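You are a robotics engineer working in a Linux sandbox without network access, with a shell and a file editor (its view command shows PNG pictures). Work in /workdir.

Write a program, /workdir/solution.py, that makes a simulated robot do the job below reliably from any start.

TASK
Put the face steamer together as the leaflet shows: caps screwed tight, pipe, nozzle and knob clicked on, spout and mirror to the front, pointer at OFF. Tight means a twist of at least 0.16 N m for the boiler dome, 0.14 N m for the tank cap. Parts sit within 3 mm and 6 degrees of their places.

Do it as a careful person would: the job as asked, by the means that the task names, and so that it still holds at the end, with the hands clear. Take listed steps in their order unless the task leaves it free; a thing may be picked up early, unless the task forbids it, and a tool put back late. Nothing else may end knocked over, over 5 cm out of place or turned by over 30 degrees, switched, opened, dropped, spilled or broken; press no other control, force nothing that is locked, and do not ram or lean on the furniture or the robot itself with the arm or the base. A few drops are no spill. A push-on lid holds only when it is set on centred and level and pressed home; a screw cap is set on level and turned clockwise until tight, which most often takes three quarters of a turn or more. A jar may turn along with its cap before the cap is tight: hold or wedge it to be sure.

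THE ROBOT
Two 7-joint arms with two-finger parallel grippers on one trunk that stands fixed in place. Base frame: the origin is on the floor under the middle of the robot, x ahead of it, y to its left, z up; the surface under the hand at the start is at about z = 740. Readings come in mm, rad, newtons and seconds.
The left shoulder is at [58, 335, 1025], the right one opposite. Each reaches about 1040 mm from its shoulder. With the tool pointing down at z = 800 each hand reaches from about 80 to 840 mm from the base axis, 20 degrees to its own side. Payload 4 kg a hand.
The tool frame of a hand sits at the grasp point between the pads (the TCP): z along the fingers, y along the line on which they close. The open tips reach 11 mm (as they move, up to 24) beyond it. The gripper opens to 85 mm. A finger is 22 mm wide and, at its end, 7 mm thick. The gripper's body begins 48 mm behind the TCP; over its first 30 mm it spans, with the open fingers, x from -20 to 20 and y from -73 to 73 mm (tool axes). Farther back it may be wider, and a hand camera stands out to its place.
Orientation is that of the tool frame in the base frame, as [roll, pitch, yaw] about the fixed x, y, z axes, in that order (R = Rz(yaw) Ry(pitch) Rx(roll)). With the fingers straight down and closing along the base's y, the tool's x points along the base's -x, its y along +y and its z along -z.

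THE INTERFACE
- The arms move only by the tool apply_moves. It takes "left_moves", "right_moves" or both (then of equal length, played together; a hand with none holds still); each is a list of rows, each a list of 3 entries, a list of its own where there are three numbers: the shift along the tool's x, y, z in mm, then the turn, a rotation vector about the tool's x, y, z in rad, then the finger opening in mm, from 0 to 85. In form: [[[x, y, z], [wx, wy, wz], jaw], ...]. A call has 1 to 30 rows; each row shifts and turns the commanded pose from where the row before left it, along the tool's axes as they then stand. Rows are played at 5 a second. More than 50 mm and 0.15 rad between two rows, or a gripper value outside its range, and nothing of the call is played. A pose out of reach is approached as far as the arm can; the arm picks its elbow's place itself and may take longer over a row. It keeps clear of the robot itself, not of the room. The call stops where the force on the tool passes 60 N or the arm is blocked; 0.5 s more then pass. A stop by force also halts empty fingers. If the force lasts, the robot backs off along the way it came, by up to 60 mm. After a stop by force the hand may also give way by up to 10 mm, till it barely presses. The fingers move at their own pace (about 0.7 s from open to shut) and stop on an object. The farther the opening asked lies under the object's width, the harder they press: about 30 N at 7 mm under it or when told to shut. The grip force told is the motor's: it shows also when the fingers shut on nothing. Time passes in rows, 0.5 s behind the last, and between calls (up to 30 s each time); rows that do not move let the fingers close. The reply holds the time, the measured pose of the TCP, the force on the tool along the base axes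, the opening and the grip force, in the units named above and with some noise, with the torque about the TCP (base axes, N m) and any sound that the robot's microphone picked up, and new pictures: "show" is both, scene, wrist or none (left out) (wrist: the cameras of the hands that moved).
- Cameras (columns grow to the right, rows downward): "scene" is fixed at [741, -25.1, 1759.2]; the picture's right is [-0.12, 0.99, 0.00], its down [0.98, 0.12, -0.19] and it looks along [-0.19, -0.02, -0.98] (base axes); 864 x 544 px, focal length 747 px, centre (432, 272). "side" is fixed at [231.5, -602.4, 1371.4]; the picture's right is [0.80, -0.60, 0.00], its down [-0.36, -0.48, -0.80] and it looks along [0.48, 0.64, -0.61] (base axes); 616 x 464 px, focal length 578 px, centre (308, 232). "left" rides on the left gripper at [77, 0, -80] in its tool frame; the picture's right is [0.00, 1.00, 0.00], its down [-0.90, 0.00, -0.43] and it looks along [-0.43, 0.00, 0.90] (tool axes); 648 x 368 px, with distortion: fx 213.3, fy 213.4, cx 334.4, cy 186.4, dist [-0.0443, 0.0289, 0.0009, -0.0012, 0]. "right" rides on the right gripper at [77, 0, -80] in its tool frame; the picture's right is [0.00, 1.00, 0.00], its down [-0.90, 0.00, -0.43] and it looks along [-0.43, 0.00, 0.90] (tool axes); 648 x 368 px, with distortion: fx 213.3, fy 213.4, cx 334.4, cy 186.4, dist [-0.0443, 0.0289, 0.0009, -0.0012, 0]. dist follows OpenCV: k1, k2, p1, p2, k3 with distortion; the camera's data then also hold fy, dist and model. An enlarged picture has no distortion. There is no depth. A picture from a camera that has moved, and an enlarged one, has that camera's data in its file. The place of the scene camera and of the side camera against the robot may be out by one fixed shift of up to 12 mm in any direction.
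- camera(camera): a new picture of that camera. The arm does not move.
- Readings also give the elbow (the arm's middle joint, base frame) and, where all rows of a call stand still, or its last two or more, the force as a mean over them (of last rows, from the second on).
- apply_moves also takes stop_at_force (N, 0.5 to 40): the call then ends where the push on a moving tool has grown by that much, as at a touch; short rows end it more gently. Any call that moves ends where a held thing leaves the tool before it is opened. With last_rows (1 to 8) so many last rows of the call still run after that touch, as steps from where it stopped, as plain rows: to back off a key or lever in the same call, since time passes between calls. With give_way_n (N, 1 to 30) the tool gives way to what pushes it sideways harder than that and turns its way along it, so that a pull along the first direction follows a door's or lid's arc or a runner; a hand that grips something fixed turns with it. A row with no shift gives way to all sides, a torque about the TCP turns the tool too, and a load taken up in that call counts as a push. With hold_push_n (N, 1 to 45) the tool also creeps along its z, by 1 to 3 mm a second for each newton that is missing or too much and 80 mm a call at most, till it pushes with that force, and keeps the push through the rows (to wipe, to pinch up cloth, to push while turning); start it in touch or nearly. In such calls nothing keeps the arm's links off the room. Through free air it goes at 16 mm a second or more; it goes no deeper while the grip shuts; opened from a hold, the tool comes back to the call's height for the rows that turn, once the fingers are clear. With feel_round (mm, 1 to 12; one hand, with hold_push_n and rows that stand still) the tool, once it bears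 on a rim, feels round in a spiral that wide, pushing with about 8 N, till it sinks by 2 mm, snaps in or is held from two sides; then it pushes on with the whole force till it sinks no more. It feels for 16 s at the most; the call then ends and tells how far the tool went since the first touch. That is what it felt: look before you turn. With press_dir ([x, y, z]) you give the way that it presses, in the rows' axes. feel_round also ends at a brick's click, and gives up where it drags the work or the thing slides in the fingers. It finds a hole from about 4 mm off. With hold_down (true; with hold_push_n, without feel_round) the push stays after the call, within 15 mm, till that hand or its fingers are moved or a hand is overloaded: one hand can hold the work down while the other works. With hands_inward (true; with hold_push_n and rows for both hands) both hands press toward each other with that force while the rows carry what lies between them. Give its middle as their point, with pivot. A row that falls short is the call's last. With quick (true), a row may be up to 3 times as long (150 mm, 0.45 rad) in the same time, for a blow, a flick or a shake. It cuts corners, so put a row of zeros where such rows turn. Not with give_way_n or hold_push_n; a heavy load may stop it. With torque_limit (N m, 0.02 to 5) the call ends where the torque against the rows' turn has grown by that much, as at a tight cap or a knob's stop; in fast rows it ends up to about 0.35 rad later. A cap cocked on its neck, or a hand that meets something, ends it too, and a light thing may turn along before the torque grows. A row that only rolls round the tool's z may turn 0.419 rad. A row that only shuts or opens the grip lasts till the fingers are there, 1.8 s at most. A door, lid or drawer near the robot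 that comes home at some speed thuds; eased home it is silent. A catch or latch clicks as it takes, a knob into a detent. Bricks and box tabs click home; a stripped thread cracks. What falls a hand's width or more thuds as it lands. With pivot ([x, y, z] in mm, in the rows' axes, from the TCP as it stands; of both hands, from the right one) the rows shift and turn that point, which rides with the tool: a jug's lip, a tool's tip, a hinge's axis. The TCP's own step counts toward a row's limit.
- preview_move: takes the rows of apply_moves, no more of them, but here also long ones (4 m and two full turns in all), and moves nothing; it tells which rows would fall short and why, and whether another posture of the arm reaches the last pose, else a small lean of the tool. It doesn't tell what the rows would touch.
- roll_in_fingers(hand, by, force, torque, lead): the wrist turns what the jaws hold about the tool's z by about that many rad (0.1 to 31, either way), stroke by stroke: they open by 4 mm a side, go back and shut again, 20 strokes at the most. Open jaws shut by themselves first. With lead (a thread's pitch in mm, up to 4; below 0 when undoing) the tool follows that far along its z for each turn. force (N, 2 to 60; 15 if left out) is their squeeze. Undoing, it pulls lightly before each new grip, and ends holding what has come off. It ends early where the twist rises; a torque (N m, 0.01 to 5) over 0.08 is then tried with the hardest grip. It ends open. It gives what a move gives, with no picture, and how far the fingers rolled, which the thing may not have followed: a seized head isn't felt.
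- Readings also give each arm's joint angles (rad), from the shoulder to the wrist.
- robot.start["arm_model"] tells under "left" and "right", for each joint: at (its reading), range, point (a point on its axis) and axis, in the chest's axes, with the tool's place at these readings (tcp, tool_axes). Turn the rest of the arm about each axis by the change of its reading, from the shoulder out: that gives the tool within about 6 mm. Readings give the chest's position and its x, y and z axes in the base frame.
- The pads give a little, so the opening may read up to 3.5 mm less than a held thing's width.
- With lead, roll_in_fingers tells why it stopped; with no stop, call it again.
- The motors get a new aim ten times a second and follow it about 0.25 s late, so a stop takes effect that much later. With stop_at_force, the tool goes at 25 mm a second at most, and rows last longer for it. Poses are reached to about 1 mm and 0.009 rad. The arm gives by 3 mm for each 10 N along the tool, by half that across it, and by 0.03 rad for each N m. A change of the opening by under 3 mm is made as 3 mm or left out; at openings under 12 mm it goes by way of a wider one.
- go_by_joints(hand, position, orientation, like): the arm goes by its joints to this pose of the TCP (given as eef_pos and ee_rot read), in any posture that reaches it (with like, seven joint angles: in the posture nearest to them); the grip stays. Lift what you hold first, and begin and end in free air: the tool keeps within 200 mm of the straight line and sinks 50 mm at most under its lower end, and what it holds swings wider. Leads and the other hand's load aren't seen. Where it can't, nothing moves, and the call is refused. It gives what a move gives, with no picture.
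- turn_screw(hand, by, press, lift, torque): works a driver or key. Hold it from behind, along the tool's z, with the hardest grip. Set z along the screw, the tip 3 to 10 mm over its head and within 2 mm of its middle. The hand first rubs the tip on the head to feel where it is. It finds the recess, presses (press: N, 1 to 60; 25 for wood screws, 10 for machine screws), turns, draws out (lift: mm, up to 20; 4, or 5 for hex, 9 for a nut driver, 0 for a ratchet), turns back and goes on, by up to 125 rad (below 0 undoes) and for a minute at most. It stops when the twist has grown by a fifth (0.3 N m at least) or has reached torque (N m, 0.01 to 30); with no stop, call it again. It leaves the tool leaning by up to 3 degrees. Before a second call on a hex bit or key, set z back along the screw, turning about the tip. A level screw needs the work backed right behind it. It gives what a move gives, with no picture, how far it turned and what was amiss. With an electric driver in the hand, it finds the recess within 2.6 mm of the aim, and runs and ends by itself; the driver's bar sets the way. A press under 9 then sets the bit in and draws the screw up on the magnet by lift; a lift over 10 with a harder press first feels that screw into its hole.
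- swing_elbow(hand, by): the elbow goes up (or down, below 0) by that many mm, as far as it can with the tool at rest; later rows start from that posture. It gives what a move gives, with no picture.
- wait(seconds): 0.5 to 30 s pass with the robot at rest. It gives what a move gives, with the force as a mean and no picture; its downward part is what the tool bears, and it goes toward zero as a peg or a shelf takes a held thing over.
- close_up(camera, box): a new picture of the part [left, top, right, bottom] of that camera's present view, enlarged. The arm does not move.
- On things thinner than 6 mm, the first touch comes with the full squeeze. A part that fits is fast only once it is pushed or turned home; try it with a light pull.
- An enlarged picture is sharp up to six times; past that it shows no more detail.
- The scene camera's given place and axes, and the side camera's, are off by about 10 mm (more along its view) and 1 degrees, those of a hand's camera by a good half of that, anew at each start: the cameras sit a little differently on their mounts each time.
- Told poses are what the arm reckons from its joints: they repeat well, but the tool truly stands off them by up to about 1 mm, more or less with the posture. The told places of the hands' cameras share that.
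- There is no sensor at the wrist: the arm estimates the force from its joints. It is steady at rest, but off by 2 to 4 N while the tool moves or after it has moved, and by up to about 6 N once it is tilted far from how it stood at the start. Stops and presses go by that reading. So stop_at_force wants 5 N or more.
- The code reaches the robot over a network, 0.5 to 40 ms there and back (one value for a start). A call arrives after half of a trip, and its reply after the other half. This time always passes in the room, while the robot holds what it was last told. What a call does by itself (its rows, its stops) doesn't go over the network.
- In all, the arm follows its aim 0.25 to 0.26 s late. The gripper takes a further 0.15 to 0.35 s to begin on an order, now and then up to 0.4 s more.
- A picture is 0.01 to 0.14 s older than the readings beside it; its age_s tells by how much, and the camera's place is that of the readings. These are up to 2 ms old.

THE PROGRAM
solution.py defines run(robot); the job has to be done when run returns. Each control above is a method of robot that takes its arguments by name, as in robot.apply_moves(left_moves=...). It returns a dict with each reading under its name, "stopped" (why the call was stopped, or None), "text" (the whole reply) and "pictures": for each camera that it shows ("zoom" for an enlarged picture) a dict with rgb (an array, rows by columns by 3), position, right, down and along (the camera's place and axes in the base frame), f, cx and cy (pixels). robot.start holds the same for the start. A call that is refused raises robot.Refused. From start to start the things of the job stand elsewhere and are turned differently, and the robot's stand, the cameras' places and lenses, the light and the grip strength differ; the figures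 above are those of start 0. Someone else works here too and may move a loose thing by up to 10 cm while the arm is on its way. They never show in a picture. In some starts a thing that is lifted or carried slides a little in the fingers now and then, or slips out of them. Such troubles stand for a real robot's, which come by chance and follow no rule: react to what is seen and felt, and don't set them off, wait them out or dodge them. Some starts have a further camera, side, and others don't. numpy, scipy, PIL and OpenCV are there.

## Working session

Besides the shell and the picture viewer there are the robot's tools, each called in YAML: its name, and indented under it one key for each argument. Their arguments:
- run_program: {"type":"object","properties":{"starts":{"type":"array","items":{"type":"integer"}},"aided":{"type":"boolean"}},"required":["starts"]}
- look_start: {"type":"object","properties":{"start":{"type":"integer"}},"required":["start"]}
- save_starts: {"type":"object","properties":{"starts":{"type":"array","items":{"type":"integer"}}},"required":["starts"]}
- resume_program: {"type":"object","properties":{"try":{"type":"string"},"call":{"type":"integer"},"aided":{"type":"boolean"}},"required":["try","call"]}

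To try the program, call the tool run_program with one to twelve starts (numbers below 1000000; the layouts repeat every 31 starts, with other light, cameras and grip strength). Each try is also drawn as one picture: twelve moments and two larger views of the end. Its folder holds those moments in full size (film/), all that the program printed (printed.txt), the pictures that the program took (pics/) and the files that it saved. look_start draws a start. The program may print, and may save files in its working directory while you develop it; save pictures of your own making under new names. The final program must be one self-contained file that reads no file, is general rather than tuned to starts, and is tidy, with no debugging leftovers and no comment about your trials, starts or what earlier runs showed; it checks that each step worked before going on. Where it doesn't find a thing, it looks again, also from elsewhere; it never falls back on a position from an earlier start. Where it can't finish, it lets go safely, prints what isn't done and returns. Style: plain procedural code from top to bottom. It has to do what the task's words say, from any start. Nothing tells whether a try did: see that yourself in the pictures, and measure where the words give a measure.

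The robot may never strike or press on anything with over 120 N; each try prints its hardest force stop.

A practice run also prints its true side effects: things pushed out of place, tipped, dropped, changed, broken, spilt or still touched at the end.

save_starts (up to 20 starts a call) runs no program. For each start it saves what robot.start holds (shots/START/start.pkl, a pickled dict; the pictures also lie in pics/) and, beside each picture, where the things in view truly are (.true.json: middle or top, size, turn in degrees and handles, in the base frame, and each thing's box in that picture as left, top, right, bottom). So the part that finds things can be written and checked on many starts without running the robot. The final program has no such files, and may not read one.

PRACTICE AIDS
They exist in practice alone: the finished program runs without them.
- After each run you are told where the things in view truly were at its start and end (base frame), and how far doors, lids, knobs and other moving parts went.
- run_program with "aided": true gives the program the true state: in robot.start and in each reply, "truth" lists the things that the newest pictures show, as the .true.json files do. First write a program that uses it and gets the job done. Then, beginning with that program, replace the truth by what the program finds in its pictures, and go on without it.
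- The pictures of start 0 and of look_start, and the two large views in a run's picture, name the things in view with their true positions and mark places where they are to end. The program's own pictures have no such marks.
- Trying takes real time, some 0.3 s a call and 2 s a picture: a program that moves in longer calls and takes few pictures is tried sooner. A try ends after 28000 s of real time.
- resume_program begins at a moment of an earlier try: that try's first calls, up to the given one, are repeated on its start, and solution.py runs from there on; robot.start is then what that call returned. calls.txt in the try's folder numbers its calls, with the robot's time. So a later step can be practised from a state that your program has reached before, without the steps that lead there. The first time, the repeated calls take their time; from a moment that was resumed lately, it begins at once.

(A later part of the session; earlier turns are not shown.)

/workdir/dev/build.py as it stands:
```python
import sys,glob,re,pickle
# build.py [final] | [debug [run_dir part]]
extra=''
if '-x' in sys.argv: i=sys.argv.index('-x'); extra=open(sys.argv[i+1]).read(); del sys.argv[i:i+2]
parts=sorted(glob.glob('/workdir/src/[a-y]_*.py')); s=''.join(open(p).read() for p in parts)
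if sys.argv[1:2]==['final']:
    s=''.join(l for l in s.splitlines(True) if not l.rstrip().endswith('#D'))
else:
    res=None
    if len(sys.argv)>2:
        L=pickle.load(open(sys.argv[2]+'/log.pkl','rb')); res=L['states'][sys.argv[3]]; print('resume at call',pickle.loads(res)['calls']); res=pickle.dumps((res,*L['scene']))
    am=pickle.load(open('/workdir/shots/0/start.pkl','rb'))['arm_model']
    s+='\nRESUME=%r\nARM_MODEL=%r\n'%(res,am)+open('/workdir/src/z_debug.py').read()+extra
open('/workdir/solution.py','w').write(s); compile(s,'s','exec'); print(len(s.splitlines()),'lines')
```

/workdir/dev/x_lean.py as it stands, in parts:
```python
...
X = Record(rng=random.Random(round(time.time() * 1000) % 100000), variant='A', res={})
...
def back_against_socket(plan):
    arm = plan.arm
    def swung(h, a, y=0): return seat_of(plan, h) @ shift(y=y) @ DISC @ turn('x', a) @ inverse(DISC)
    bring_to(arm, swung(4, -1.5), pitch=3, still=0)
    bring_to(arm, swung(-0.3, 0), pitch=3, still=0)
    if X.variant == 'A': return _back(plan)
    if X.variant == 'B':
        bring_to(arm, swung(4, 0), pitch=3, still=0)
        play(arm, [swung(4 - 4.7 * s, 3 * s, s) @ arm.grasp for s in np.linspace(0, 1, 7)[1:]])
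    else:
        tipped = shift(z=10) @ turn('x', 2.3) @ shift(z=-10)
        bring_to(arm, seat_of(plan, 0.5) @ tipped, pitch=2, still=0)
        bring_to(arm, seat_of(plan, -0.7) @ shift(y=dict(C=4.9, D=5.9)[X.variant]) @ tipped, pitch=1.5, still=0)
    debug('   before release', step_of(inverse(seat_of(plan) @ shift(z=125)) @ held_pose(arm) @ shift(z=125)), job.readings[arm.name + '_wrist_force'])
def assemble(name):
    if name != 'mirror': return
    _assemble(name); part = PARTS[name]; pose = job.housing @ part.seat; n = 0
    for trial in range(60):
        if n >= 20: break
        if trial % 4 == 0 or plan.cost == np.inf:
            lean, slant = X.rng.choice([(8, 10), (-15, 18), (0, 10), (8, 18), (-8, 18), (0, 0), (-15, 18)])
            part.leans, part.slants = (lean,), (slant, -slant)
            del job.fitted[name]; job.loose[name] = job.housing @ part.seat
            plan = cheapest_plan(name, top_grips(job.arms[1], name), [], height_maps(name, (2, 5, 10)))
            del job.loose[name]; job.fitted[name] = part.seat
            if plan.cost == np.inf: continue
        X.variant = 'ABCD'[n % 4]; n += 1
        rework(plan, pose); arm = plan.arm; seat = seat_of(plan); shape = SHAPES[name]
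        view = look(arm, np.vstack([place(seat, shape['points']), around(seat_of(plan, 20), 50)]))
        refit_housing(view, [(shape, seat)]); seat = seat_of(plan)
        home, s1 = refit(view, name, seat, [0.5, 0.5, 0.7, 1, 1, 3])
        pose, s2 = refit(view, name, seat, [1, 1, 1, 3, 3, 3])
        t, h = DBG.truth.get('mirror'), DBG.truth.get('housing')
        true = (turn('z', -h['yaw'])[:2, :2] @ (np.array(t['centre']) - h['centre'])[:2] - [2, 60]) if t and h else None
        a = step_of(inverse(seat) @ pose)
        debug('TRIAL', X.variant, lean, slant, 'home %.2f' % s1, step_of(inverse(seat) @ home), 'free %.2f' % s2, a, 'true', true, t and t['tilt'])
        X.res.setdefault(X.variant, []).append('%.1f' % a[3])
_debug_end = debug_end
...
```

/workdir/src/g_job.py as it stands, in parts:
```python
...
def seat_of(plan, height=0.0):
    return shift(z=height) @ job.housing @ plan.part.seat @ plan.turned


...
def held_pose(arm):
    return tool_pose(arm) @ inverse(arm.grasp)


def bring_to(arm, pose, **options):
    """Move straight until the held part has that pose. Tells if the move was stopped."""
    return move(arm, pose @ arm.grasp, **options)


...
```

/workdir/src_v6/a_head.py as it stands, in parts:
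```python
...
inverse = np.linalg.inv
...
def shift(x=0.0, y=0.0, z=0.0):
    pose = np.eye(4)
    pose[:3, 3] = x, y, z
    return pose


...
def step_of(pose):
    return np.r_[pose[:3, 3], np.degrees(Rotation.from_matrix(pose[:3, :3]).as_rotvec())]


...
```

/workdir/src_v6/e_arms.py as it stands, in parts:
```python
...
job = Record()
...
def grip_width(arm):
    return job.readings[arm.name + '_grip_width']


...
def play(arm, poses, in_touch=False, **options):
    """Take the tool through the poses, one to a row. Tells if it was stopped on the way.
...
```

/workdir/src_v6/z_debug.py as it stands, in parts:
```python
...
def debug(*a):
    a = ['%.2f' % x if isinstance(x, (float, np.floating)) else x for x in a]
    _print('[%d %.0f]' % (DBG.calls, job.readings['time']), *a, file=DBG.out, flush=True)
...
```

```bash
cd /workdir; for s in 225 232 249 236; do grep -h "TRIAL\|before release" runs/027_start$s/dbg.txt | sed 's/^\[[0-9 ]*\]//' | awk '/before/{b=$0; next}{print $0; if(b)print "          " b; b=""}' | cut -c1-190; done | head -120
```

```text
 TRIAL A -15 18 home 0.34 [ 0.14  0.69 -0.29 -1.9  -0.06 -0.17] free 0.34 [ 0.41  0.79 -0.34 -1.85 -0.19 -0.17] true [-0.52  3.37] 3
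 TRIAL B -15 18 home 0.29 [ 0.12  0.8  -0.26  1.97  0.28  1.2 ] free 0.31 [ 0.43  1.14 -0.45  2.14  0.11  1.21] true [-0.08 -1.61] 2
              before release [-0.17  1.12 -0.11  2.93 -0.08 -0.44] [-0.6, -0.2, 0.7]
 TRIAL C 8 18 home 0.51 [ 0.69 -0.16 -0.2   2.32 -0.22 -0.23] free 0.52 [ 1.12 -0.22 -0.15  2.31 -0.42 -0.24] true [ 0.01 -2.61] 3
              before release [ 0.42 -0.29 -0.54  2.54  0.06 -0.22] [-0.6, 0.3, 1.2]
 TRIAL D 8 18 home 0.55 [ 0.56 -0.55  0.07 -1.46 -0.25  1.42] free 0.58 [ 0.93 -0.94 -0.04 -1.67 -0.43  1.38] true [-0.34  1.38] 1
              before release [-0.02  1.67  0.14  2.32 -0.25 -0.1 ] [-1.4, 0.4, -0.3]
 TRIAL A 8 18 home 0.56 [ 0.11 -0.69  0.3  -2.47 -0.25  0.02] free 0.60 [ 0.33 -1.15  0.18 -2.71 -0.37 -0.02] true [-0.52  3.37] 3
 TRIAL B 8 18 home 0.55 [ 0.58 -0.4   0.27 -1.65 -2.14  1.13] free 0.59 [ 1.08 -0.84  0.19 -1.89 -2.39  1.08] true [-2.42  2.2 ] 3
              before release [-0.23  0.78  0.83  2.81 -0.04  0.33] [-0.4, -1.4, 0.2]
 TRIAL C -15 18 home 0.30 [-0.25  0.95 -0.24  2.49  0.17  0.7 ] free 0.31 [-0.09  1.29 -0.47  2.68  0.06  0.71] true [-0.99 -2.69] 2
              before release [ 0.01  0.18  0.12  2.28 -0.06  0.11] [-1.3, 0.0, 2.5]
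 TRIAL D -15 18 home 0.32 [ 0.05  0.85 -0.41 -0.65  0.01  0.86] free 0.34 [ 0.28  1.04 -0.51 -0.55 -0.11  0.89] true [-0.34  1.38] 1
              before release [ 0.09  1.66 -0.37  1.99  0.1  -0.09] [-0.1, -0.9, 0.4]
 TRIAL A -15 18 home 0.33 [ 0.14  0.83 -0.27 -1.01  0.04  0.24] free 0.33 [ 0.41  1.   -0.35 -0.93 -0.1   0.26] true [-0.43  2.37] 2
 TRIAL B -15 18 home 0.32 [ 0.23  0.78 -0.34 -1.11  0.1   0.64] free 0.33 [ 0.6   0.96 -0.43 -1.03 -0.08  0.66] true [-0.43  2.37] 2
              before release [-0.04  1.2  -0.58  3.1  -0.09 -0.11] [-0.7, -0.2, -0.4]
 TRIAL C -8 18 home 0.29 [-0.27  0.91 -0.36  0.36  0.16  0.8 ] free 0.30 [-0.16  1.19 -0.5   0.51  0.1   0.82] true [-0.26  0.38] 0
              before release [ 0.07  0.06 -0.57  2.42  0.11  0.31] [-1.1, -2.8, 1.0]
 TRIAL D -8 18 home 0.29 [ 0.21  0.59 -0.33 -1.48  0.11  0.82] free 0.31 [ 0.48  0.77 -0.38 -1.4  -0.02  0.83] true [-0.43  2.37] 2
              before release [-0.12  1.93  0.78  2.06  0.03 -0.1 ] [-1.2, 1.2, -0.6]
 TRIAL A -8 18 home 0.31 [-0.29  0.69 -0.3   0.45  0.1   0.61] free 0.31 [-0.26  0.87 -0.44  0.55  0.07  0.62] true [-0.26  0.38] 0
 TRIAL B -8 18 home 0.32 [-0.33  0.73 -0.34  1.63  0.2   0.79] free 0.32 [-0.26  0.98 -0.51  1.77  0.15  0.79] true [-0.08 -1.61] 1
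              before release [ 0.1   1.47 -0.39  2.96  0.08 -0.17] [-0.5, -0.3, 0.6]
 TRIAL C -15 18 home 0.29 [ 0.18  0.98 -0.32  0.41  0.24  0.94] free 0.32 [ 0.6   1.34 -0.45  0.58  0.03  0.96] true [-0.26  0.38] 0
              before release [ 0.28  0.45 -0.69  2.06  0.11  0.04] [-0.5, 0.7, 0.4]
 TRIAL D -15 18 home 0.32 [ 0.05  0.86 -0.34 -0.71  0.02  0.7 ] free 0.33 [ 0.26  1.04 -0.43 -0.62 -0.09  0.72] true [-0.34  1.38] 1
              before release [-0.46  1.33 -0.51  2.34 -0.24 -0.27] [-0.9, -0.2, 0.1]
 TRIAL A -15 18 home 0.30 [-0.13  0.81 -0.27  1.79  0.09  0.3 ] free 0.31 [-0.    1.06 -0.45  1.93  0.01  0.31] true [-1.08 -1.7 ] 1
 TRIAL B 8 18 home 0.56 [ 0.28 -0.57  0.1  -1.27 -0.29  1.35] free 0.58 [ 0.49 -0.88  0.02 -1.43 -0.4   1.33] true [-0.34  1.38] 1
              before release [ 0.25  0.76 -0.5   3.02 -0.03  0.31] [-0.8, -0.6, 0.2]
 TRIAL C 8 18 home 0.55 [ 0.17 -0.64  0.23 -2.01 -0.26  0.44] free 0.58 [ 0.4  -1.07  0.11 -2.23 -0.38  0.41] true [-0.43  2.37] 2
              before release [ 0.11  0.66 -0.1   2.19 -0.01  0.02] [-1.8, -0.8, -0.2]
 TRIAL D 8 18 home 0.52 [ 0.49 -0.18 -0.22  2.16 -0.32  0.1 ] free 0.53 [ 0.79 -0.26 -0.19  2.13 -0.46  0.1 ] true [-0.99 -2.69] 2
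              before release [-0.04  1.12  0.08  2.31 -0.15 -0.01] [-0.6, -0.8, 0.4]
 TRIAL A 8 10 home 0.54 [ 0.56 -0.41 -0.22  2.19 -0.07 -0.08] free 0.57 [ 0.97 -0.47 -0.19  2.17 -0.26 -0.1 ] true [ 1.01 -2.86] 3
 TRIAL B 8 10 home 0.55 [ 0.62 -0.45  0.24 -0.98 -2.52  0.18] free 0.59 [ 1.11 -0.82  0.15 -1.18 -2.76  0.16] true [-2.13  1.03] 3
              before release [-0.36  1.52  0.42  3.33  0.28  0.11] [-1.2, -2.5, -1.2]
 TRIAL C 8 10 home 0.56 [ 0.22 -0.42 -0.23  2.18 -0.26 -0.11] free 0.56 [ 0.34 -0.48 -0.22  2.15 -0.31 -0.12] true [ 0.01 -2.9 ] 3
              before release [-0.23 -0.3  -0.01  1.91 -0.04  0.11] [-2.9, 1.0, 1.2]
 TRIAL D 8 10 home 0.55 [ 0.44 -0.57  0.2  -1.43 -0.   -0.13] free 0.58 [ 0.72 -0.95  0.08 -1.63 -0.15 -0.13] true [0.83 2.14] 1
              before release [ 0.13  1.68  0.01  2.39  0.08 -0.12] [-2.0, 2.0, 0.8]
 TRIAL A -8 18 home 0.45 [-0.34  0.43 -0.31  2.71  0.19 -0.4 ] free 0.48 [-0.19  0.89 -0.55  3.    0.09 -0.42] true [ 0.01 -2.9 ] 3
 TRIAL B -8 18 home 0.32 [ 0.15  0.62 -0.17 -1.87 -1.33  0.39] free 0.33 [ 0.47  0.83 -0.22 -1.77 -1.48  0.39] true [-1.2   3.07] 3
              before release [-0.12  0.62  0.16  2.87 -0.12 -0.17] [-1.8, -0.1, -0.2]
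 TRIAL C -8 18 home 0.41 [-0.    0.5  -0.29  2.39  0.33  0.1 ] free 0.44 [ 0.29  1.14 -0.6   2.76  0.16  0.03] true [ 1.01 -2.86] 2
              before release [ 0.08  0.9  -0.09  2.12 -0.17 -0.06] [-1.6, -0.5, 1.8]
 TRIAL D -8 18 home 0.32 [ 0.23  0.7  -0.17 -1.12  0.15  1.22] free 0.32 [ 0.46  0.93 -0.26 -1.    0.03  1.23] true [0.83 2.14] 1
              before release [ 0.41  1.69 -0.48  2.52 -0.11 -0.01] [-3.2, 0.3, -0.1]
 TRIAL A -15 18 home 0.32 [-0.14  1.15 -0.24  0.35  0.09 -0.09] free 0.33 [ 0.01  1.44 -0.42  0.5   0.01 -0.06] true [-0.1  0.1] 0
 TRIAL B -15 18 home 0.32 [-0.07  1.04 -0.27  0.39  0.06  0.78] free 0.33 [ 0.09  1.31 -0.48  0.53 -0.03  0.79] true [-0.1  0.1] 0
              before release [ 0.15  1.14 -0.62  2.91 -0.09 -0.32] [-2.6, 1.5, 0.7]
 TRIAL C -15 18 home 0.31 [ 0.01  0.91 -0.17  0.27 -2.23 -0.24] free 0.34 [ 0.6   1.35 -0.32  0.48 -2.53 -0.19] true [-2.1   0.03] 3
              before release [-0.12 -0.45 -0.36  1.78 -0.25 -0.04] [-2.1, -2.4, 0.0]
 TRIAL D -15 18 home 0.32 [-0.1   1.02 -0.25  0.38  0.03  0.61] free 0.33 [ 0.03  1.27 -0.42  0.51 -0.05  0.62] true [-0.1  0.1] 0
              before release [-0.07  0.91 -0.75  1.77 -0.02  0.09] [-2.3, 0.0, 2.0]
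 TRIAL A 8 10 home 0.54 [ 0.48 -0.83 -0.04 -0.13 -0.03  0.18] free 0.56 [ 0.8  -1.19 -0.14 -0.31 -0.18  0.17] true [0.9  0.14] 0
 TRIAL B 8 10 home 0.58 [-0.01 -0.61  0.15 -1.58 -0.12 -0.13] free 0.59 [ 0.09 -0.97  0.03 -1.78 -0.17 -0.13] true [-0.17  2.1 ] 2
              before release [-0.2   1.68 -0.06  3.08  0.24 -0.33] [-3.1, 2.9, 2.3]
 TRIAL C 8 10 home 0.56 [ 0.24 -0.42 -0.2   2.21 -0.24 -0.08] free 0.57 [ 0.36 -0.46 -0.17  2.2  -0.3  -0.09] true [ 0.01 -2.9 ] 3
              before release [ 0.19 -0.18 -0.13  2.23  0.1   0.09] [-2.7, 1.0, 2.3]
 TRIAL D 8 10 home 0.56 [ 0.16 -0.54 -0.22  1.69 -0.22 -0.1 ] free 0.56 [ 0.26 -0.65 -0.22  1.64 -0.26 -0.11] true [-0.03 -1.9 ] 2
              before release [-0.09  1.1   0.25  2.5   0.14 -0.31] [-2.5, -1.2, -1.1]
 TRIAL A 8 10 home 0.55 [ 0.36 -0.61  0.24 -2.02  0.01  0.11] free 0.58 [ 0.62 -1.1   0.1  -2.27 -0.12  0.14] true [0.83 2.14] 2
 TRIAL B 8 10 home 0.55 [ 0.29 -0.49 -0.   -0.22 -0.09  0.2 ] free 0.56 [ 0.48 -0.75 -0.09 -0.36 -0.18  0.18] true [-0.1  0.1] 0
              before release [ 0.36  1.25 -0.29  2.89  0.26 -0.02] [-3.7, 0.8, 2.1]
 TRIAL C 8 10 home 0.57 [ 0.15 -0.52 -0.03 -0.24 -0.19 -0.12] free 0.58 [ 0.27 -0.76 -0.13 -0.37 -0.26 -0.14] true [-0.1  0.1] 0
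              before release [-0.44  0.29  0.04  1.94 -0.02  0.04] [-3.8, 1.2, 1.6]
 TRIAL D 8 10 home 0.55 [ 0.58 -0.37 -0.26  2.2  -0.07 -0.09] free 0.57 [ 0.89 -0.44 -0.24  2.17 -0.21 -0.11] true [ 1.01 -2.86] 3
              before release [ 0.11  0.34 -0.09  1.81 -0.14  0.17] [-2.7, 2.6, 3.6]
 TRIAL A -15 18 home 0.35 [ 0.13  0.63 -0.4  -1.25 -0.15  0.53] free 0.37 [ 0.43  0.8  -0.51 -1.17 -0.3   0.55] true [-1.11  2.81] 2
 TRIAL B -15 18 home 0.36 [-0.01  0.81 -0.23 -0.18 -0.15  1.15] free 0.38 [ 0.21  1.02 -0.35 -0.08 -0.27  1.18] true [-0.88  1.84] 1
              before release [ 0.    1.29 -0.32  2.96  0.19 -0.15] [-2.8, -3.5, 3.8]
 TRIAL C -15 18 home 0.38 [-0.38  0.85 -0.27  2.97  0.04 -0.27] free 0.40 [-0.18  1.3  -0.55  3.22 -0.1  -0.27] true [-0.96 -2.29] 3
              before release [ 0.2   0.61 -0.35  2.07  0.06 -0.12] [-3.4, -3.3, 1.9]
 TRIAL D -15 18 home 0.34 [ 0.13  0.71 -0.32  0.54  0.08  0.73] free 0.37 [ 0.53  1.03 -0.47  0.7  -0.13  0.77] true [-0.66  0.86] 0
              before release [ 0.1   0.61 -0.6   2.36 -0.13 -0.13] [-2.5, -1.1, 2.9]
 TRIAL A 8 18 home 0.54 [ 0.43 -0.51 -0.01 -0.14 -0.24  0.68] free 0.56 [ 0.71 -0.78 -0.07 -0.27 -0.37  0.67] true [-0.66  0.86] 0
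 TRIAL B 8 18 home 0.53 [ 0.21 -0.64  0.13 -0.84 -0.25  2.16] free 0.55 [ 0.42 -1.02  0.04 -1.03 -0.35  2.17] true [-0.88  1.84] 1
              before release [0.11 0.67 0.13 3.24 0.12 0.19] [-2.0, -2.4, 1.1]
 TRIAL C 8 18 home 0.52 [ 0.31 -0.41 -0.18  1.67 -0.3   0.97] free 0.52 [ 0.52 -0.54 -0.17  1.62 -0.4   0.97] true [-0.96 -2.29] 2
              before release [-0.01  0.99  0.17  2.24 -0.25  0.19] [-3.1, 0.0, 2.7]
 TRIAL D 8 18 home 0.48 [ 0.54 -0.33  0.31 -0.55 -2.6  -0.26] free 0.52 [ 1.18 -0.79  0.24 -0.76 -2.92 -0.25] true [-3.8   1.16] 3
              before release [ 0.06  0.76 -0.    2.43 -0.05 -0.17] [-3.7, -5.2, 0.0]
 TRIAL A -15 18 home 0.36 [-0.04  0.76 -0.3   0.6  -0.15  0.84] free 0.37 [ 0.22  0.99 -0.45  0.73 -0.29  0.87] true [-0.66  0.86] 0
 TRIAL B -15 18 home 0.35 [-0.    0.71 -0.31  2.58  0.18  0.37] free 0.37 [ 0.41  1.14 -0.51  2.79 -0.05  0.4 ] true [ 0.02 -2.06] 2
              before release [ 0.02  1.21 -0.13  3.09 -0.22  0.03] [-2.0, 0.5, -0.3]
 TRIAL C -15 18 home 0.36 [-0.3   0.87 -0.31  2.99  0.02 -0.27] free 0.38 [-0.13  1.23 -0.57  3.19 -0.1  -0.24] true [-0.96 -2.29] 3
              before release [-0.07  0.02 -0.71  2.28 -0.02 -0.17] [-4.6, -2.6, 2.9]
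 TRIAL D -15 18 home 0.36 [-0.01  0.83 -0.32 -0.36 -0.17  1.12] free 0.37 [ 0.25  1.06 -0.43 -0.25 -0.3   1.15] true [-0.88  1.84] 1
              before release [-0.11  1.02 -0.85  2.68 -0.05  0.16] [-3.8, -0.1, 1.4]
 TRIAL A 8 18 home 0.53 [ 0.22 -0.71  0.05 -0.09 -0.27  0.08] free 0.55 [ 0.46 -1.08 -0.02 -0.26 -0.39  0.08] true [-0.43 -0.11] 0
 TRIAL B 8 18 home 0.53 [ 0.17 -0.66  0.14 -1.14 -0.27  1.83] free 0.55 [ 0.4  -1.09  0.04 -1.36 -0.38  1.83] true [-0.88  1.84] 1
              before release [-0.26  1.39 -0.12  2.96 -0.01  0.1 ] [-3.4, -1.7, 1.0]
 TRIAL C 8 18 home 0.53 [ 0.37 -0.55  0.   -0.12 -0.24  0.83] free 0.55 [ 0.62 -0.86 -0.08 -0.28 -0.36  0.83] true [-0.66  0.86] 0
              before release [ 0.41  0.6  -0.21  2.21 -0.01 -0.11] [-2.9, -0.6, 2.3]
 TRIAL D -15 18 home 0.37 [-0.39  0.8  -0.2   2.96  0.08 -0.3 ] free 0.39 [-0.14  1.31 -0.47  3.25 -0.07 -0.3 ] true [-0.96 -2.29] 3
              before release [ 0.35  1.73 -0.48  2.46  0.13 -0.07] [-3.5, -0.8, 3.1]
 TRIAL A -15 18 home 0.35 [ 0.13  0.69 -0.3   0.53  0.07  0.69] free 0.36 [ 0.54  1.01 -0.44  0.68 -0.14  0.73] true [-0.66  0.86] 0
 TRIAL B -15 18 home 0.34 [ 0.07  0.51  0.12 -0.53 -2.    0.81] free 0.37 [ 0.61  0.75  0.03 -0.42 -2.27  0.83] true [-2.83  1.39] 2
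              before release [0.06 1.45 0.82 3.25 0.31 0.22] [-4.1, -1.7, 0.7]
 TRIAL C -15 18 home 0.35 [-0.23  0.85 -0.26  2.65 -0.    0.39] free 0.38 [-0.01  1.2  -0.47  2.83 -0.14  0.41] true [-0.96 -2.29] 2
              before release [-0.34 -0.79 -1.36  2.2  -0.14  0.04] [-3.1, -0.6, 2.6]
 TRIAL D -15 18 home 0.38 [-0.34  0.85 -0.23  2.98  0.05 -0.29] free 0.40 [-0.1   1.3  -0.48  3.23 -0.1  -0.26] true [-0.96 -2.29] 3
              before release [-0.13  1.16 -0.55  2.26 -0.1  -0.1 ] [-4.6, -0.2, 1.4]
 TRIAL A -15 18 home 0.30 [ 0.    0.62  0.05  3.01  0.21 -0.24] free 0.32 [ 0.37  1.11 -0.15  3.26  0.02 -0.17] true [ 0.84 -3.35] 3
 TRIAL B -15 18 home 0.33 [ 0.26  0.53 -0.21 -1.4  -0.02  0.48] free 0.34 [ 0.76  0.71 -0.28 -1.32 -0.26  0.49] true [0.13 2.93] 2
              before release [ 0.57  0.8  -0.25  3.31 -0.09  0.2 ] [-1.8, -0.6, 0.3]
 TRIAL C -15 18 home 0.30 [-0.16  0.73 -0.08  2.2   0.02  0.53] free 0.32 [ 0.01  1.04 -0.26  2.36 -0.08  0.57] true [ 0.07 -2.17] 2
              before release [ 0.23  0.44 -0.33  2.09  0.02 -0.17] [-2.4, -4.2, 0.3]
 TRIAL D -15 18 home 0.30 [-0.16  0.69 -0.08  1.96  0.02  0.55] free 0.31 [-0.    0.99 -0.25  2.12 -0.07  0.57] true [ 0.07 -2.17] 1
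              before release [ 0.36  0.53 -0.37  2.27  0.14  0.11] [-3.0, -2.5, 2.7]
 TRIAL A -15 18 home 0.30 [ 0.2   0.68 -0.18 -0.38  0.11  0.22] free 0.32 [ 0.56  0.95 -0.26 -0.26 -0.06  0.26] true [0.69 0.77] 1
 TRIAL B -15 18 home 0.32 [ 0.03  0.71 -0.11 -0.45 -0.08  1.16] free 0.33 [ 0.26  0.93 -0.19 -0.35 -0.19  1.18] true [-0.28  0.98] 1
              before release [-0.19  1.69 -0.33  2.96 -0.07 -0.13] [-0.8, -3.1, 3.8]
 TRIAL C -15 18 home 0.31 [ 0.    0.81 -0.21  0.64  0.04  0.45] free 0.32 [ 0.26  1.12 -0.38  0.79 -0.1   0.48] true [ 0.49 -0.21] 0
              before release [-0.15 -0.06 -0.26  2.19 -0.07 -0.11] [-2.0, -4.9, 1.0]
 TRIAL D -15 18 home 0.29 [-0.09  0.64 -0.15  1.74  0.05  1.26] free 0.31 [ 0.12  0.97 -0.35  1.91 -0.08  1.28] true [ 0.28 -1.19] 1
              before release [ 0.08  0.66 -0.28  2.4  -0.08 -0.11] [-2.7, -2.2, 0.9]
 TRIAL A -15 18 home 0.30 [-0.25  0.8  -0.02  3.03  0.07 -0.16] free 0.32 [-0.02  1.23 -0.26  3.26 -0.06 -0.11] true [-0.14 -3.14] 3
```

```bash
cd /workdir; python3 - <<'EOF'
s=open('dev/x_lean.py').read()
a=s.index("    if X.variant == 'A'"); b=s.index("    debug('   before release'")
s=s[:a]+'''    if X.variant == 'A':
        bring_to(arm, swung(4, 0), pitch=3, still=0)
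        play(arm, [swung(4 - 5.2 * s, 3 * s, 0.3 * s) @ arm.grasp for s in np.linspace(0, 1, 7)[1:]])
    else:
        bring_to(arm, swung(dict(B=-0.7, C=-2, D=-1)[X.variant], 0), still=2)
    debug('   before release', step_of(inverse(seat_of(plan) @ shift(z=125)) @ held_pose(arm) @ shift(z=125)), job.readings[arm.name + '_wrist_force'], grip_width(arm))
    for extra in ((-2.6, 0.6) if X.variant == 'D' else (0.7,)):
        arm.opening = plan.width + extra
        play(arm, [arm.aim] * 5, in_touch=True)
        debug('   eased', grip_width(arm), job.readings[arm.name + '_grip_force'], job.readings[arm.name + '_wrist_force'])
'''+s[s.index('def assemble'):]
s=s.replace("append('%.1f' % a[3])","append('%.1f' % a[3] + ('/%.1f' % a[4]) * int(abs(a[4]) > 0.8))")
open('dev/x_lean.py','w').write(s)
EOF
python3 dev/build.py debug -x dev/x_lean.py
```

```text
1841 lines
```

run_program:
  starts: [219,225,229,232,236,249]
  aided: true

```text
start 219: the program ran to its end; ended at 466 s after 286 calls; force stops 0; side effects: none; picture: runs/028_start219/film.png
truly, at the start (base frame, mm): steamer housing middle [593.0, 50.0, 772.0], turned -92.0 degrees; boiler cup middle [515.0, 267.0, 772.0], turned -92.0 degrees; sealing ring middle [715.0, 383.0, 755.0], turned -92.0 degrees; herb basket middle [710.0, 258.0, 759.0], turned -92.0 degrees; cucumber chunk middle [667.0, 320.0, 764.0], turned -92.0 degrees; water tank middle [511.0, -258.0, 790.0], turned -90.0 degrees; filter cartridge middle [611.0, -138.0, 779.0], turned -90.0 degrees; battery pack middle [611.0, -258.0, 772.0], turned -90.0 degrees; scent vial middle [561.0, -198.0, 768.0], turned -90.0 degrees; stem mirror middle [708.0, -263.0, 821.0], turned -90.0 degrees; boiler dome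 middle [525.0, 391.0, 783.0], turned -92.0 degrees; steam pipe middle [610.0, 258.0, 771.0], turned -92.0 degrees; nozzle head middle [622.0, 393.0, 769.0], turned -127.0 degrees; tank cap middle [511.0, -138.0, 758.0], turned -90.0 degrees; timer knob middle [706.0, -133.0, 753.0], turned -40.0 degrees; blue boiler tray middle [617.0, 322.0, 746.0], turned -92.0 degrees
truly, at the end (base frame, mm): steamer housing middle [593.0, 50.0, 772.0], turned -92.0 degrees; boiler cup middle [515.0, 267.0, 772.0], turned -92.0 degrees; sealing ring middle [715.0, 383.0, 755.0], turned -92.0 degrees; herb basket middle [710.0, 258.0, 759.0], turned -92.0 degrees; cucumber chunk middle [667.0, 320.0, 764.0], turned -92.0 degrees; water tank middle [511.0, -258.0, 790.0], turned -90.0 degrees; filter cartridge middle [611.0, -138.0, 779.0], turned -90.0 degrees; battery pack middle [611.0, -258.0, 772.0], turned -90.0 degrees; scent vial middle [561.0, -198.0, 768.0], turned -90.0 degrees; stem mirror middle [650.0, 46.0, 849.0], turned -92.0 degrees; boiler dome middle [525.0, 391.0, 783.0], turned -92.0 degrees; steam pipe middle [610.0, 258.0, 771.0], turned -92.0 degrees; nozzle head middle [622.0, 393.0, 769.0], turned -127.0 degrees; tank cap middle [511.0, -138.0, 758.0], turned -90.0 degrees; timer knob middle [706.0, -133.0, 753.0], turned -40.0 degrees; blue boiler tray middle [617.0, 322.0, 746.0], turned -92.0 degrees
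A 3.1 -0.8 -1.0 2.3 -0.2 | B 3.1 3.2 3.2 2.3 2.4 | C 3.1 0.6 0.5/1.8 1.8 2.9 | D 0.5 0.6 2.3 2.3 2.4

start 225: the program ran to its end; ended at 511 s after 300 calls; force stops 0; side effects: none; picture: runs/028_start225/film.png
truly, at the start (base frame, mm): steamer housing middle [673.0, 54.0, 772.0], turned -95.0 degrees; boiler cup middle [576.0, 255.0, 772.0], turned -92.0 degrees; sealing ring middle [775.0, 374.0, 755.0], turned -92.0 degrees; herb basket middle [771.0, 249.0, 759.0], turned -92.0 degrees; cucumber chunk middle [728.0, 310.0, 764.0], turned -92.0 degrees; water tank middle [579.0, -296.0, 790.0], turned -83.0 degrees; filter cartridge middle [664.0, -165.0, 779.0], turned -83.0 degrees; battery pack middle [678.0, -284.0, 772.0], turned -83.0 degrees; scent vial middle [621.0, -230.0, 768.0], turned -83.0 degrees; stem mirror middle [775.0, -278.0, 821.0], turned -83.0 degrees; boiler dome middle [585.0, 379.0, 783.0], turned -92.0 degrees; steam pipe middle [671.0, 247.0, 771.0], turned -92.0 degrees; nozzle head middle [682.0, 382.0, 769.0], turned -127.0 degrees; tank cap middle [565.0, -177.0, 758.0], turned -83.0 degrees; timer knob middle [758.0, -149.0, 753.0], turned -33.0 degrees; blue boiler tray middle [678.0, 312.0, 746.0], turned -92.0 degrees
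truly, at the end (base frame, mm): steamer housing middle [673.0, 54.0, 772.0], turned -95.0 degrees; boiler cup middle [576.0, 255.0, 772.0], turned -92.0 degrees; sealing ring middle [775.0, 374.0, 755.0], turned -92.0 degrees; herb basket middle [771.0, 249.0, 759.0], turned -92.0 degrees; cucumber chunk middle [728.0, 310.0, 764.0], turned -92.0 degrees; water tank middle [579.0, -296.0, 790.0], turned -83.0 degrees; filter cartridge middle [664.0, -165.0, 779.0], turned -83.0 degrees; battery pack middle [678.0, -284.0, 772.0], turned -83.0 degrees; scent vial middle [621.0, -230.0, 768.0], turned -83.0 degrees; stem mirror middle [733.0, 47.0, 849.0], turned -95.0 degrees; boiler dome middle [585.0, 379.0, 783.0], turned -92.0 degrees; steam pipe middle [671.0, 247.0, 771.0], turned -92.0 degrees; nozzle head middle [682.0, 382.0, 769.0], turned -127.0 degrees; tank cap middle [565.0, -177.0, 758.0], turned -83.0 degrees; timer knob middle [758.0, -149.0, 753.0], turned -33.0 degrees; blue boiler tray middle [678.0, 312.0, 746.0], turned -92.0 degrees
A 2.6 2.8 0.7 1.2 2.7 | B 0.6 2.6 3.2 1.9 3.0 | C 3.2 -1.4 0.6 2.3 0.6 | D 1.9 3.2 1.0 -0.7 0.6

start 229: the program ran to its end; ended at 466 s after 289 calls; force stops 0; side effects: none; picture: runs/028_start229/film.png
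truly, at the start (base frame, mm): steamer housing middle [642.0, -53.0, 772.0], turned -99.0 degrees; boiler cup middle [512.0, 162.0, 772.0], turned -91.0 degrees; sealing ring middle [709.0, 284.0, 755.0], turned -91.0 degrees; herb basket middle [707.0, 159.0, 759.0], turned -91.0 degrees; cucumber chunk middle [663.0, 220.0, 764.0], turned -91.0 degrees; water tank middle [520.0, -378.0, 790.0], turned -95.0 degrees; filter cartridge middle [631.0, -268.0, 779.0], turned -95.0 degrees; battery pack middle [619.0, -388.0, 772.0], turned -95.0 degrees; scent vial middle [575.0, -323.0, 768.0], turned -95.0 degrees; stem mirror middle [715.0, -401.0, 821.0], turned -95.0 degrees; boiler dome middle [519.0, 287.0, 783.0], turned -91.0 degrees; steam pipe middle [607.0, 155.0, 771.0], turned -91.0 degrees; nozzle head middle [616.0, 291.0, 769.0], turned -126.0 degrees; tank cap middle [531.0, -259.0, 758.0], turned -95.0 degrees; timer knob middle [726.0, -272.0, 753.0], turned -45.0 degrees; blue tank tray middle [620.0, -327.0, 752.0], turned -95.0 degrees
truly, at the end (base frame, mm): steamer housing middle [642.0, -53.0, 772.0], turned -99.0 degrees; boiler cup middle [512.0, 162.0, 772.0], turned -91.0 degrees; sealing ring middle [709.0, 284.0, 755.0], turned -91.0 degrees; herb basket middle [707.0, 159.0, 759.0], turned -91.0 degrees; cucumber chunk middle [663.0, 220.0, 764.0], turned -91.0 degrees; water tank middle [520.0, -378.0, 790.0], turned -95.0 degrees; filter cartridge middle [631.0, -268.0, 779.0], turned -95.0 degrees; battery pack middle [619.0, -388.0, 772.0], turned -95.0 degrees; scent vial middle [575.0, -323.0, 768.0], turned -95.0 degrees; stem mirror middle [698.0, -64.0, 849.0], turned -99.0 degrees; boiler dome middle [519.0, 287.0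, 783.0], turned -91.0 degrees; steam pipe middle [607.0, 155.0, 771.0], turned -91.0 degrees; nozzle head middle [616.0, 291.0, 769.0], turned -126.0 degrees; tank cap middle [531.0, -259.0, 758.0], turned -95.0 degrees; timer knob middle [726.0, -272.0, 753.0], turned -45.0 degrees; blue tank tray middle [620.0, -327.0, 752.0], turned -95.0 degrees
A -1.9 0.5 0.6 2.0 -0.3 | B 1.3 3.0 2.6 -0.3 2.3 | C -0.1 3.1 3.2 2.0 2.2 | D 2.4 3.0 3.1 2.1 2.2

start 232: the program ran to its end; ended at 728 s after 442 calls; force stops 0; side effects: none; picture: runs/028_start232/film.png
truly, at the start (base frame, mm): steamer housing middle [690.0, -52.0, 772.0], turned -92.0 degrees; boiler cup middle [567.0, 150.0, 772.0], turned -90.0 degrees; sealing ring middle [762.0, 275.0, 755.0], turned -90.0 degrees; herb basket middle [762.0, 150.0, 759.0], turned -90.0 degrees; cucumber chunk middle [717.0, 210.0, 764.0], turned -90.0 degrees; water tank middle [576.0, -377.0, 790.0], turned -87.0 degrees; filter cartridge middle [669.0, -252.0, 779.0], turned -87.0 degrees; battery pack middle [676.0, -372.0, 772.0], turned -87.0 degrees; scent vial middle [623.0, -315.0, 768.0], turned -87.0 degrees; stem mirror middle [773.0, -372.0, 821.0], turned -87.0 degrees; boiler dome middle [572.0, 275.0, 783.0], turned -90.0 degrees; steam pipe middle [662.0, 145.0, 771.0], turned -90.0 degrees; nozzle head middle [669.0, 281.0, 769.0], turned -125.0 degrees; tank cap middle [569.0, -257.0, 758.0], turned -87.0 degrees; timer knob middle [764.0, -242.0, 753.0], turned -37.0 degrees; blue boiler tray middle [667.0, 210.0, 746.0], turned -90.0 degrees
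truly, at the end (base frame, mm): steamer housing middle [690.0, -52.0, 772.0], turned -92.0 degrees; boiler cup middle [567.0, 150.0, 772.0], turned -90.0 degrees; sealing ring middle [762.0, 275.0, 755.0], turned -90.0 degrees; herb basket middle [762.0, 150.0, 759.0], turned -90.0 degrees; cucumber chunk middle [717.0, 210.0, 764.0], turned -90.0 degrees; water tank middle [576.0, -377.0, 790.0], turned -87.0 degrees; filter cartridge middle [669.0, -252.0, 779.0], turned -87.0 degrees; battery pack middle [676.0, -372.0, 772.0], turned -87.0 degrees; scent vial middle [623.0, -315.0, 768.0], turned -87.0 degrees; stem mirror middle [748.0, -56.0, 849.0], turned -92.0 degrees; boiler dome middle [572.0, 275.0, 783.0], turned -90.0 degrees; steam pipe middle [662.0, 145.0, 771.0], turned -90.0 degrees; nozzle head middle [669.0, 281.0, 769.0], turned -125.0 degrees; tank cap middle [569.0, -257.0, 758.0], turned -87.0 degrees; timer knob middle [764.0, -242.0, 753.0], turned -37.0 degrees; blue tank tray middle [668.0, -312.0, 752.0], turned -87.0 degrees
A 0.4 -0.3 -0.3 -0.4 1.7 | B 0.5 -0.3 -0.3/-2.8 2.2 3.0 | C 3.0 1.1 2.0 2.1 -1.1 | D 2.2 2.3/-1.6 2.1 0.5 1.7

start 236: the program ran to its end; ended at 457 s after 286 calls; force stops 0; side effects: none; picture: runs/028_start236/film.png
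truly, at the start (base frame, mm): steamer housing middle [613.0, -54.0, 772.0], turned -78.0 degrees; boiler cup middle [494.0, 165.0, 772.0], turned -96.0 degrees; sealing ring middle [701.0, 269.0, 755.0], turned -96.0 degrees; herb basket middle [688.0, 145.0, 759.0], turned -96.0 degrees; cucumber chunk middle [650.0, 209.0, 764.0], turned -96.0 degrees; water tank middle [507.0, -369.0, 790.0], turned -91.0 degrees; filter cartridge middle [609.0, -251.0, 779.0], turned -91.0 degrees; battery pack middle [607.0, -371.0, 772.0], turned -91.0 degrees; scent vial middle [558.0, -310.0, 768.0], turned -91.0 degrees; stem mirror middle [703.0, -378.0, 821.0], turned -91.0 degrees; boiler dome middle [512.0, 289.0, 783.0], turned -96.0 degrees; steam pipe middle [588.0, 150.0, 771.0], turned -96.0 degrees; nozzle head middle [609.0, 284.0, 769.0], turned -131.0 degrees; tank cap middle [509.0, -249.0, 758.0], turned -91.0 degrees; timer knob middle [704.0, -248.0, 753.0], turned -41.0 degrees; blue boiler tray middle [600.0, 214.0, 746.0], turned -96.0 degrees
truly, at the end (base frame, mm): steamer housing middle [613.0, -54.0, 772.0], turned -78.0 degrees; boiler cup middle [494.0, 165.0, 772.0], turned -96.0 degrees; sealing ring middle [701.0, 269.0, 755.0], turned -96.0 degrees; herb basket middle [688.0, 145.0, 759.0], turned -96.0 degrees; cucumber chunk middle [650.0, 209.0, 764.0], turned -96.0 degrees; water tank middle [507.0, -369.0, 790.0], turned -91.0 degrees; filter cartridge middle [608.0, -250.0, 779.0], turned -91.0 degrees; battery pack middle [607.0, -370.0, 772.0], turned -91.0 degrees; scent vial middle [558.0, -310.0, 768.0], turned -91.0 degrees; stem mirror middle [672.0, -43.0, 849.0], turned -78.0 degrees; boiler dome middle [512.0, 289.0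, 783.0], turned -96.0 degrees; steam pipe middle [588.0, 150.0, 771.0], turned -96.0 degrees; nozzle head middle [609.0, 284.0, 769.0], turned -131.0 degrees; tank cap middle [508.0, -249.0, 758.0], turned -91.0 degrees; timer knob middle [704.0, -247.0, 753.0], turned -41.0 degrees; blue tank tray middle [603.0, -310.0, 752.0], turned -91.0 degrees
A -0.1 -0.2 -1.3 -1.1 3.3 | B -0.1 2.3 -0.2 -0.1 3.3 | C 2.5 2.3 2.3 2.4 3.3 | D 2.0 2.3 -2.7 2.4 0.8

start 249: the program ran to its end; ended at 524 s after 324 calls; force stops 0; side effects: none; picture: runs/028_start249/film.png
truly, at the start (base frame, mm): steamer housing middle [644.0, 99.0, 772.0], turned -103.0 degrees; boiler cup middle [524.0, 302.0, 772.0], turned -92.0 degrees; sealing ring middle [723.0, 422.0, 755.0], turned -92.0 degrees; herb basket middle [719.0, 297.0, 759.0], turned -92.0 degrees; cucumber chunk middle [676.0, 358.0, 764.0], turned -92.0 degrees; water tank middle [519.0, -233.0, 790.0], turned -91.0 degrees; filter cartridge middle [621.0, -115.0, 779.0], turned -91.0 degrees; battery pack middle [619.0, -235.0, 772.0], turned -91.0 degrees; scent vial middle [570.0, -174.0, 768.0], turned -91.0 degrees; stem mirror middle [716.0, -241.0, 821.0], turned -91.0 degrees; boiler dome middle [533.0, 427.0, 783.0], turned -92.0 degrees; steam pipe middle [619.0, 294.0, 771.0], turned -92.0 degrees; nozzle head middle [630.0, 430.0, 769.0], turned -127.0 degrees; tank cap middle [521.0, -113.0, 758.0], turned -91.0 degrees; timer knob middle [716.0, -111.0, 753.0], turned -41.0 degrees; blue tank tray middle [615.0, -175.0, 752.0], turned -91.0 degrees
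truly, at the end (base frame, mm): steamer housing middle [644.0, 99.0, 772.0], turned -103.0 degrees; boiler cup middle [524.0, 302.0, 772.0], turned -92.0 degrees; sealing ring middle [723.0, 422.0, 755.0], turned -92.0 degrees; herb basket middle [719.0, 297.0, 759.0], turned -92.0 degrees; cucumber chunk middle [676.0, 358.0, 764.0], turned -92.0 degrees; water tank middle [519.0, -233.0, 790.0], turned -91.0 degrees; filter cartridge middle [621.0, -115.0, 779.0], turned -91.0 degrees; battery pack middle [619.0, -235.0, 772.0], turned -91.0 degrees; scent vial middle [570.0, -174.0, 768.0], turned -91.0 degrees; stem mirror middle [704.0, 84.0, 849.0], turned -103.0 degrees; boiler dome middle [533.0, 427.0, 783.0], turned -92.0 degrees; steam pipe middle [619.0, 294.0, 771.0], turned -92.0 degrees; nozzle head middle [630.0, 430.0, 769.0], turned -127.0 degrees; tank cap middle [521.0, -113.0, 758.0], turned -91.0 degrees; timer knob middle [716.0, -111.0, 753.0], turned -41.0 degrees; towel middle [622.0, -488.0, 761.0], its own corners [[533.0, -457.0, 743.0], [656.0, -532.0, 743.0], [766.0, -508.0, 743.0], [540.0, -420.0, 743.0]], 26% lying open
A -1.7 -0.3 -0.9 3.2 1.8 | B 2.2 2.2 3.2 -0.7 3.2 | C -2.1 1.8 0.7 3.2 3.2 | D 1.5 2.2 3.2 0.7 -0.5
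```

```bash
cd /workdir; grep -v "held\|housing\|miss \|eased\|before rel" runs/028_start232/dbg.txt | sed -n 22,70p | cut -c1-190; grep -h eased runs/028_start219/dbg.txt | head -8; python3 - <<'EOF'
s=open('dev/x_lean.py').read()
a=s.index("    if X.variant == 'A'"); b=s.index("    debug('   before release'")
s=s[:a]+'''    bring_to(arm, swung(4, 0), pitch=3, still=0)
    swing, end = dict(A=(-3, -0.3), B=(-3, -1.2), C=(-3, -0.7), D=(-2, -0.7))[X.variant]
    play(arm, [swung(4 - 5.2 * s, swing * s, end * s) @ arm.grasp for s in np.linspace(0, 1, 7)[1:]])
'''+s[b:]
s=s.replace("((-2.6, 0.6) if X.variant == 'D' else (0.7,))","(() if X.variant == 'C' else (0.7,))").replace("swung(4, -1.5)","swung(4, 1.5)")
open('dev/x_lean.py','w').write(s)
EOF
python3 dev/build.py debug -x dev/x_lean.py
```

```text
[29 67] ===== cucumber real 119 cpu 18
[29 67] ===== dome real 119 cpu 18
[29 67] ===== cap real 119 cpu 18
[29 67] ===== knob real 119 cpu 18
[29 67] ===== vial real 119 cpu 18
[29 67] ===== battery real 119 cpu 18
[29 67] ===== pipe real 119 cpu 18
[29 67] ===== nozzle real 119 cpu 18
[29 67] ===== mirror real 119 cpu 18
[29 67] plan mirror right cost 6.1 w 58.0 lean 15 tilt 0->0 tool -15/0->-15/0 wind 4->29 bend 56->70 
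[33 78]   hover 0.48 [-0.19 -0.27  0.29 -0.29  0.07  0.06] true-est [ 1.2 -1.  -0.3] tilt 1/2 yaw 0
[36 83]   grip 57.70 34.20 [-0.15  0.16  0.02 -0.1  -0.09  0.27]
[39 89]        chose 0.65 w 57.70 true-est [-0.3 -1.  -0.2] tilt 1/1 yaw 0
[41 90]        chose 0.65 w 57.70 true-est [ 0.2 -0.8 -0.7] tilt 1/0 yaw 1
[42 92]   aim [-0.29  0.28 29.5   0.19 -0.09 -0.15]
[45 95]    ! stopped in row 5 (right hand): the force on the tool changed by as much as was asked
[45 95]   down [-0.98  1.14 20.1   0.31  0.02 -0.12] [-0.6, 1.8, 0.8]
[47 96]        chose 0.65 w 57.70 true-est [ 0.1 -1.1 -0.3] tilt 1/0 yaw 1
[48 97]   aim [ 0.07 -0.47 28.73 -0.23  0.11  0.23]
[51 100]    ! stopped in row 4 (right hand): the force on the tool changed by as much as was asked
[51 100]   down [-0.96  0.03 19.64  0.    0.17  0.24] [-1.9, 1.2, 0.4]
[52 117]   felt [-0.89  1.27 19.57  0.64  0.38 -1.19] [-1.1, 2.5, 7.8]
[54 118]        chose 0.60 w 57.70 true-est [-0.2 -0.3  0.2] tilt 3/2 yaw 1
[56 119]        chose 0.65 w 57.70 true-est [-0.7 -0.5  0.2] tilt 1/0 yaw 0
[57 120]   aim [-0.2   0.68 28.82  0.19 -0.05  0.24]
[60 124]    ! stopped in row 6 (right hand): the force on the tool changed by as much as was asked
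[60 124]   down [-0.28  2.05 19.54  0.42  0.28 -0.12] [-1.0, 0.2, 0.0]
[61 141]   felt [ 1.19  0.49 19.25  0.71  0.22 -0.77] [0.8, 1.7, 7.6]
[63 142]        chose 0.62 w 57.70 true-est [-0.5 -0.9 -0.3] tilt 2/1 yaw 0
[65 143]        chose 0.65 w 57.70 true-est [ 0.1 -0.4  0.2] tilt 1/0 yaw 0
[66 145]   aim [ 0.3   0.51 29.18 -0.08  0.12 -0.22]
[69 148]    ! stopped in row 5 (right hand): the force on the tool changed by as much as was asked
[69 148]   down [ 0.34  0.41 19.49  0.15 -0.1   0.  ] [-1.7, 1.0, -0.4]
[70 165]   felt [ 0.71  2.79 19.13  0.51  0.77 -1.22] [0.0, 2.2, 4.5]
[72 166]        chose 0.67 w 57.70 true-est [ 1.1 -0.7 -0.3] tilt 3/4 yaw 0
[74 167]        chose 0.64 w 57.70 true-est [-0.7 -0.8 -0.4] tilt 1/2 yaw 0
[76 169]        chose 0.68 w 57.70 true-est [ 0.7 -0.5 -0.5] tilt 2/3 yaw -0
[78 170]        chose 0.68 w 57.70 true-est [ 1.3 -0.2 -0.2] tilt 1/0 yaw 0
[79 171]   aim [ 0.23 -0.59 28.11 -0.26 -0.06 -0.48]
[82 175]   down [-0.45  1.08 -0.36  0.25  0.04  0.07] [-1.9, 0.9, 2.5]
[90 183]   check 0.56/0.56 [-0.08 -0.54 -0.09  2.06  0.07  0.01] [-0.1  -0.73 -0.09  1.99  0.08  0.02] true-est [-2.4 -0.4 -0.3] tilt 2/0 yaw 0
[93 187]   check 0.52/0.53 [ 0.03 -0.47 -0.23  2.05 -0.08  0.15] [ 0.13 -0.7  -0.17  2.01 -0.11  0.06] true-est [-2.9  0.4  0. ] tilt 2/0 yaw 0
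[95 192]   check 0.37/0.36 [-0.38  0.13 -0.21  2.25  0.31  0.05] [-0.73  0.67 -1.01  2.57  0.76 -1.98] true-est [-2.9  0.3  0.1] tilt 2/0 yaw 0
[97 195]   check 0.53/0.54 [-0.44 -0.37 -0.32  2.05  0.23 -0.16] [-0.83 -0.75 -0.3   1.91  0.4  -0.07] true-est [-3.   0.6  0.2] tilt 2/0 yaw 0
[101 204]   grip 57.70 34.60 [ 0.29 -0.15 -0.3   0.21  0.03 -0.41]
[109 213]   check 0.56/0.56 [-0.07 -0.5  -0.03  2.25  0.01 -0.08] [-0.06 -0.59  0.04  2.25  0.01 -0.08] true-est [-2.6 -0.2 -0.2] tilt 3/0 yaw 0
[112 217]   check 0.53/0.54 [ 0.04 -0.53 -0.16  2.23 -0.12  0.04] [ 0.13 -0.75 -0.12  2.17 -0.15 -0.  ] true-est [-3.   0.1 -0.1] tilt 3/0 yaw 0
[114 221]   check 0.35/0.36 [-0.42  0.14 -0.19  2.41  0.29  0.2 ] [-0.78  0.77 -0.82  2.88  0.71 -1.87] true-est [-3.   0.4 -0. ] tilt 3/0 yaw 0
[116 224]   check 0.53/0.54 [-0.53 -0.33 -0.3   2.23  0.24 -0.19] [-0.98 -0.67 -0.25  2.13  0.42 -0.08] true-est [-3.1  0.4 -0. ] tilt 3/0 yaw 0
[49 98]    eased 59.20 0.10 [0.0, 0.6, -1.2]
[62 122]    eased 59.20 0.10 [0.2, -1.3, -0.7]
[73 138]    eased 59.20 0.00 [-1.0, -0.9, 0.2]
[84 154]    eased 59.20 0.10 [-0.7, 0.1, -0.5]
[95 171]    eased 57.60 16.60 [-0.7, -1.2, 2.1]
[96 173]    eased 58.40 0.10 [-0.4, -0.5, -0.6]
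[108 191]    eased 59.20 0.00 [-0.5, -0.4, -0.4]
[119 207]    eased 59.20 0.10 [-0.3, 0.2, -0.9]
1839 lines
```

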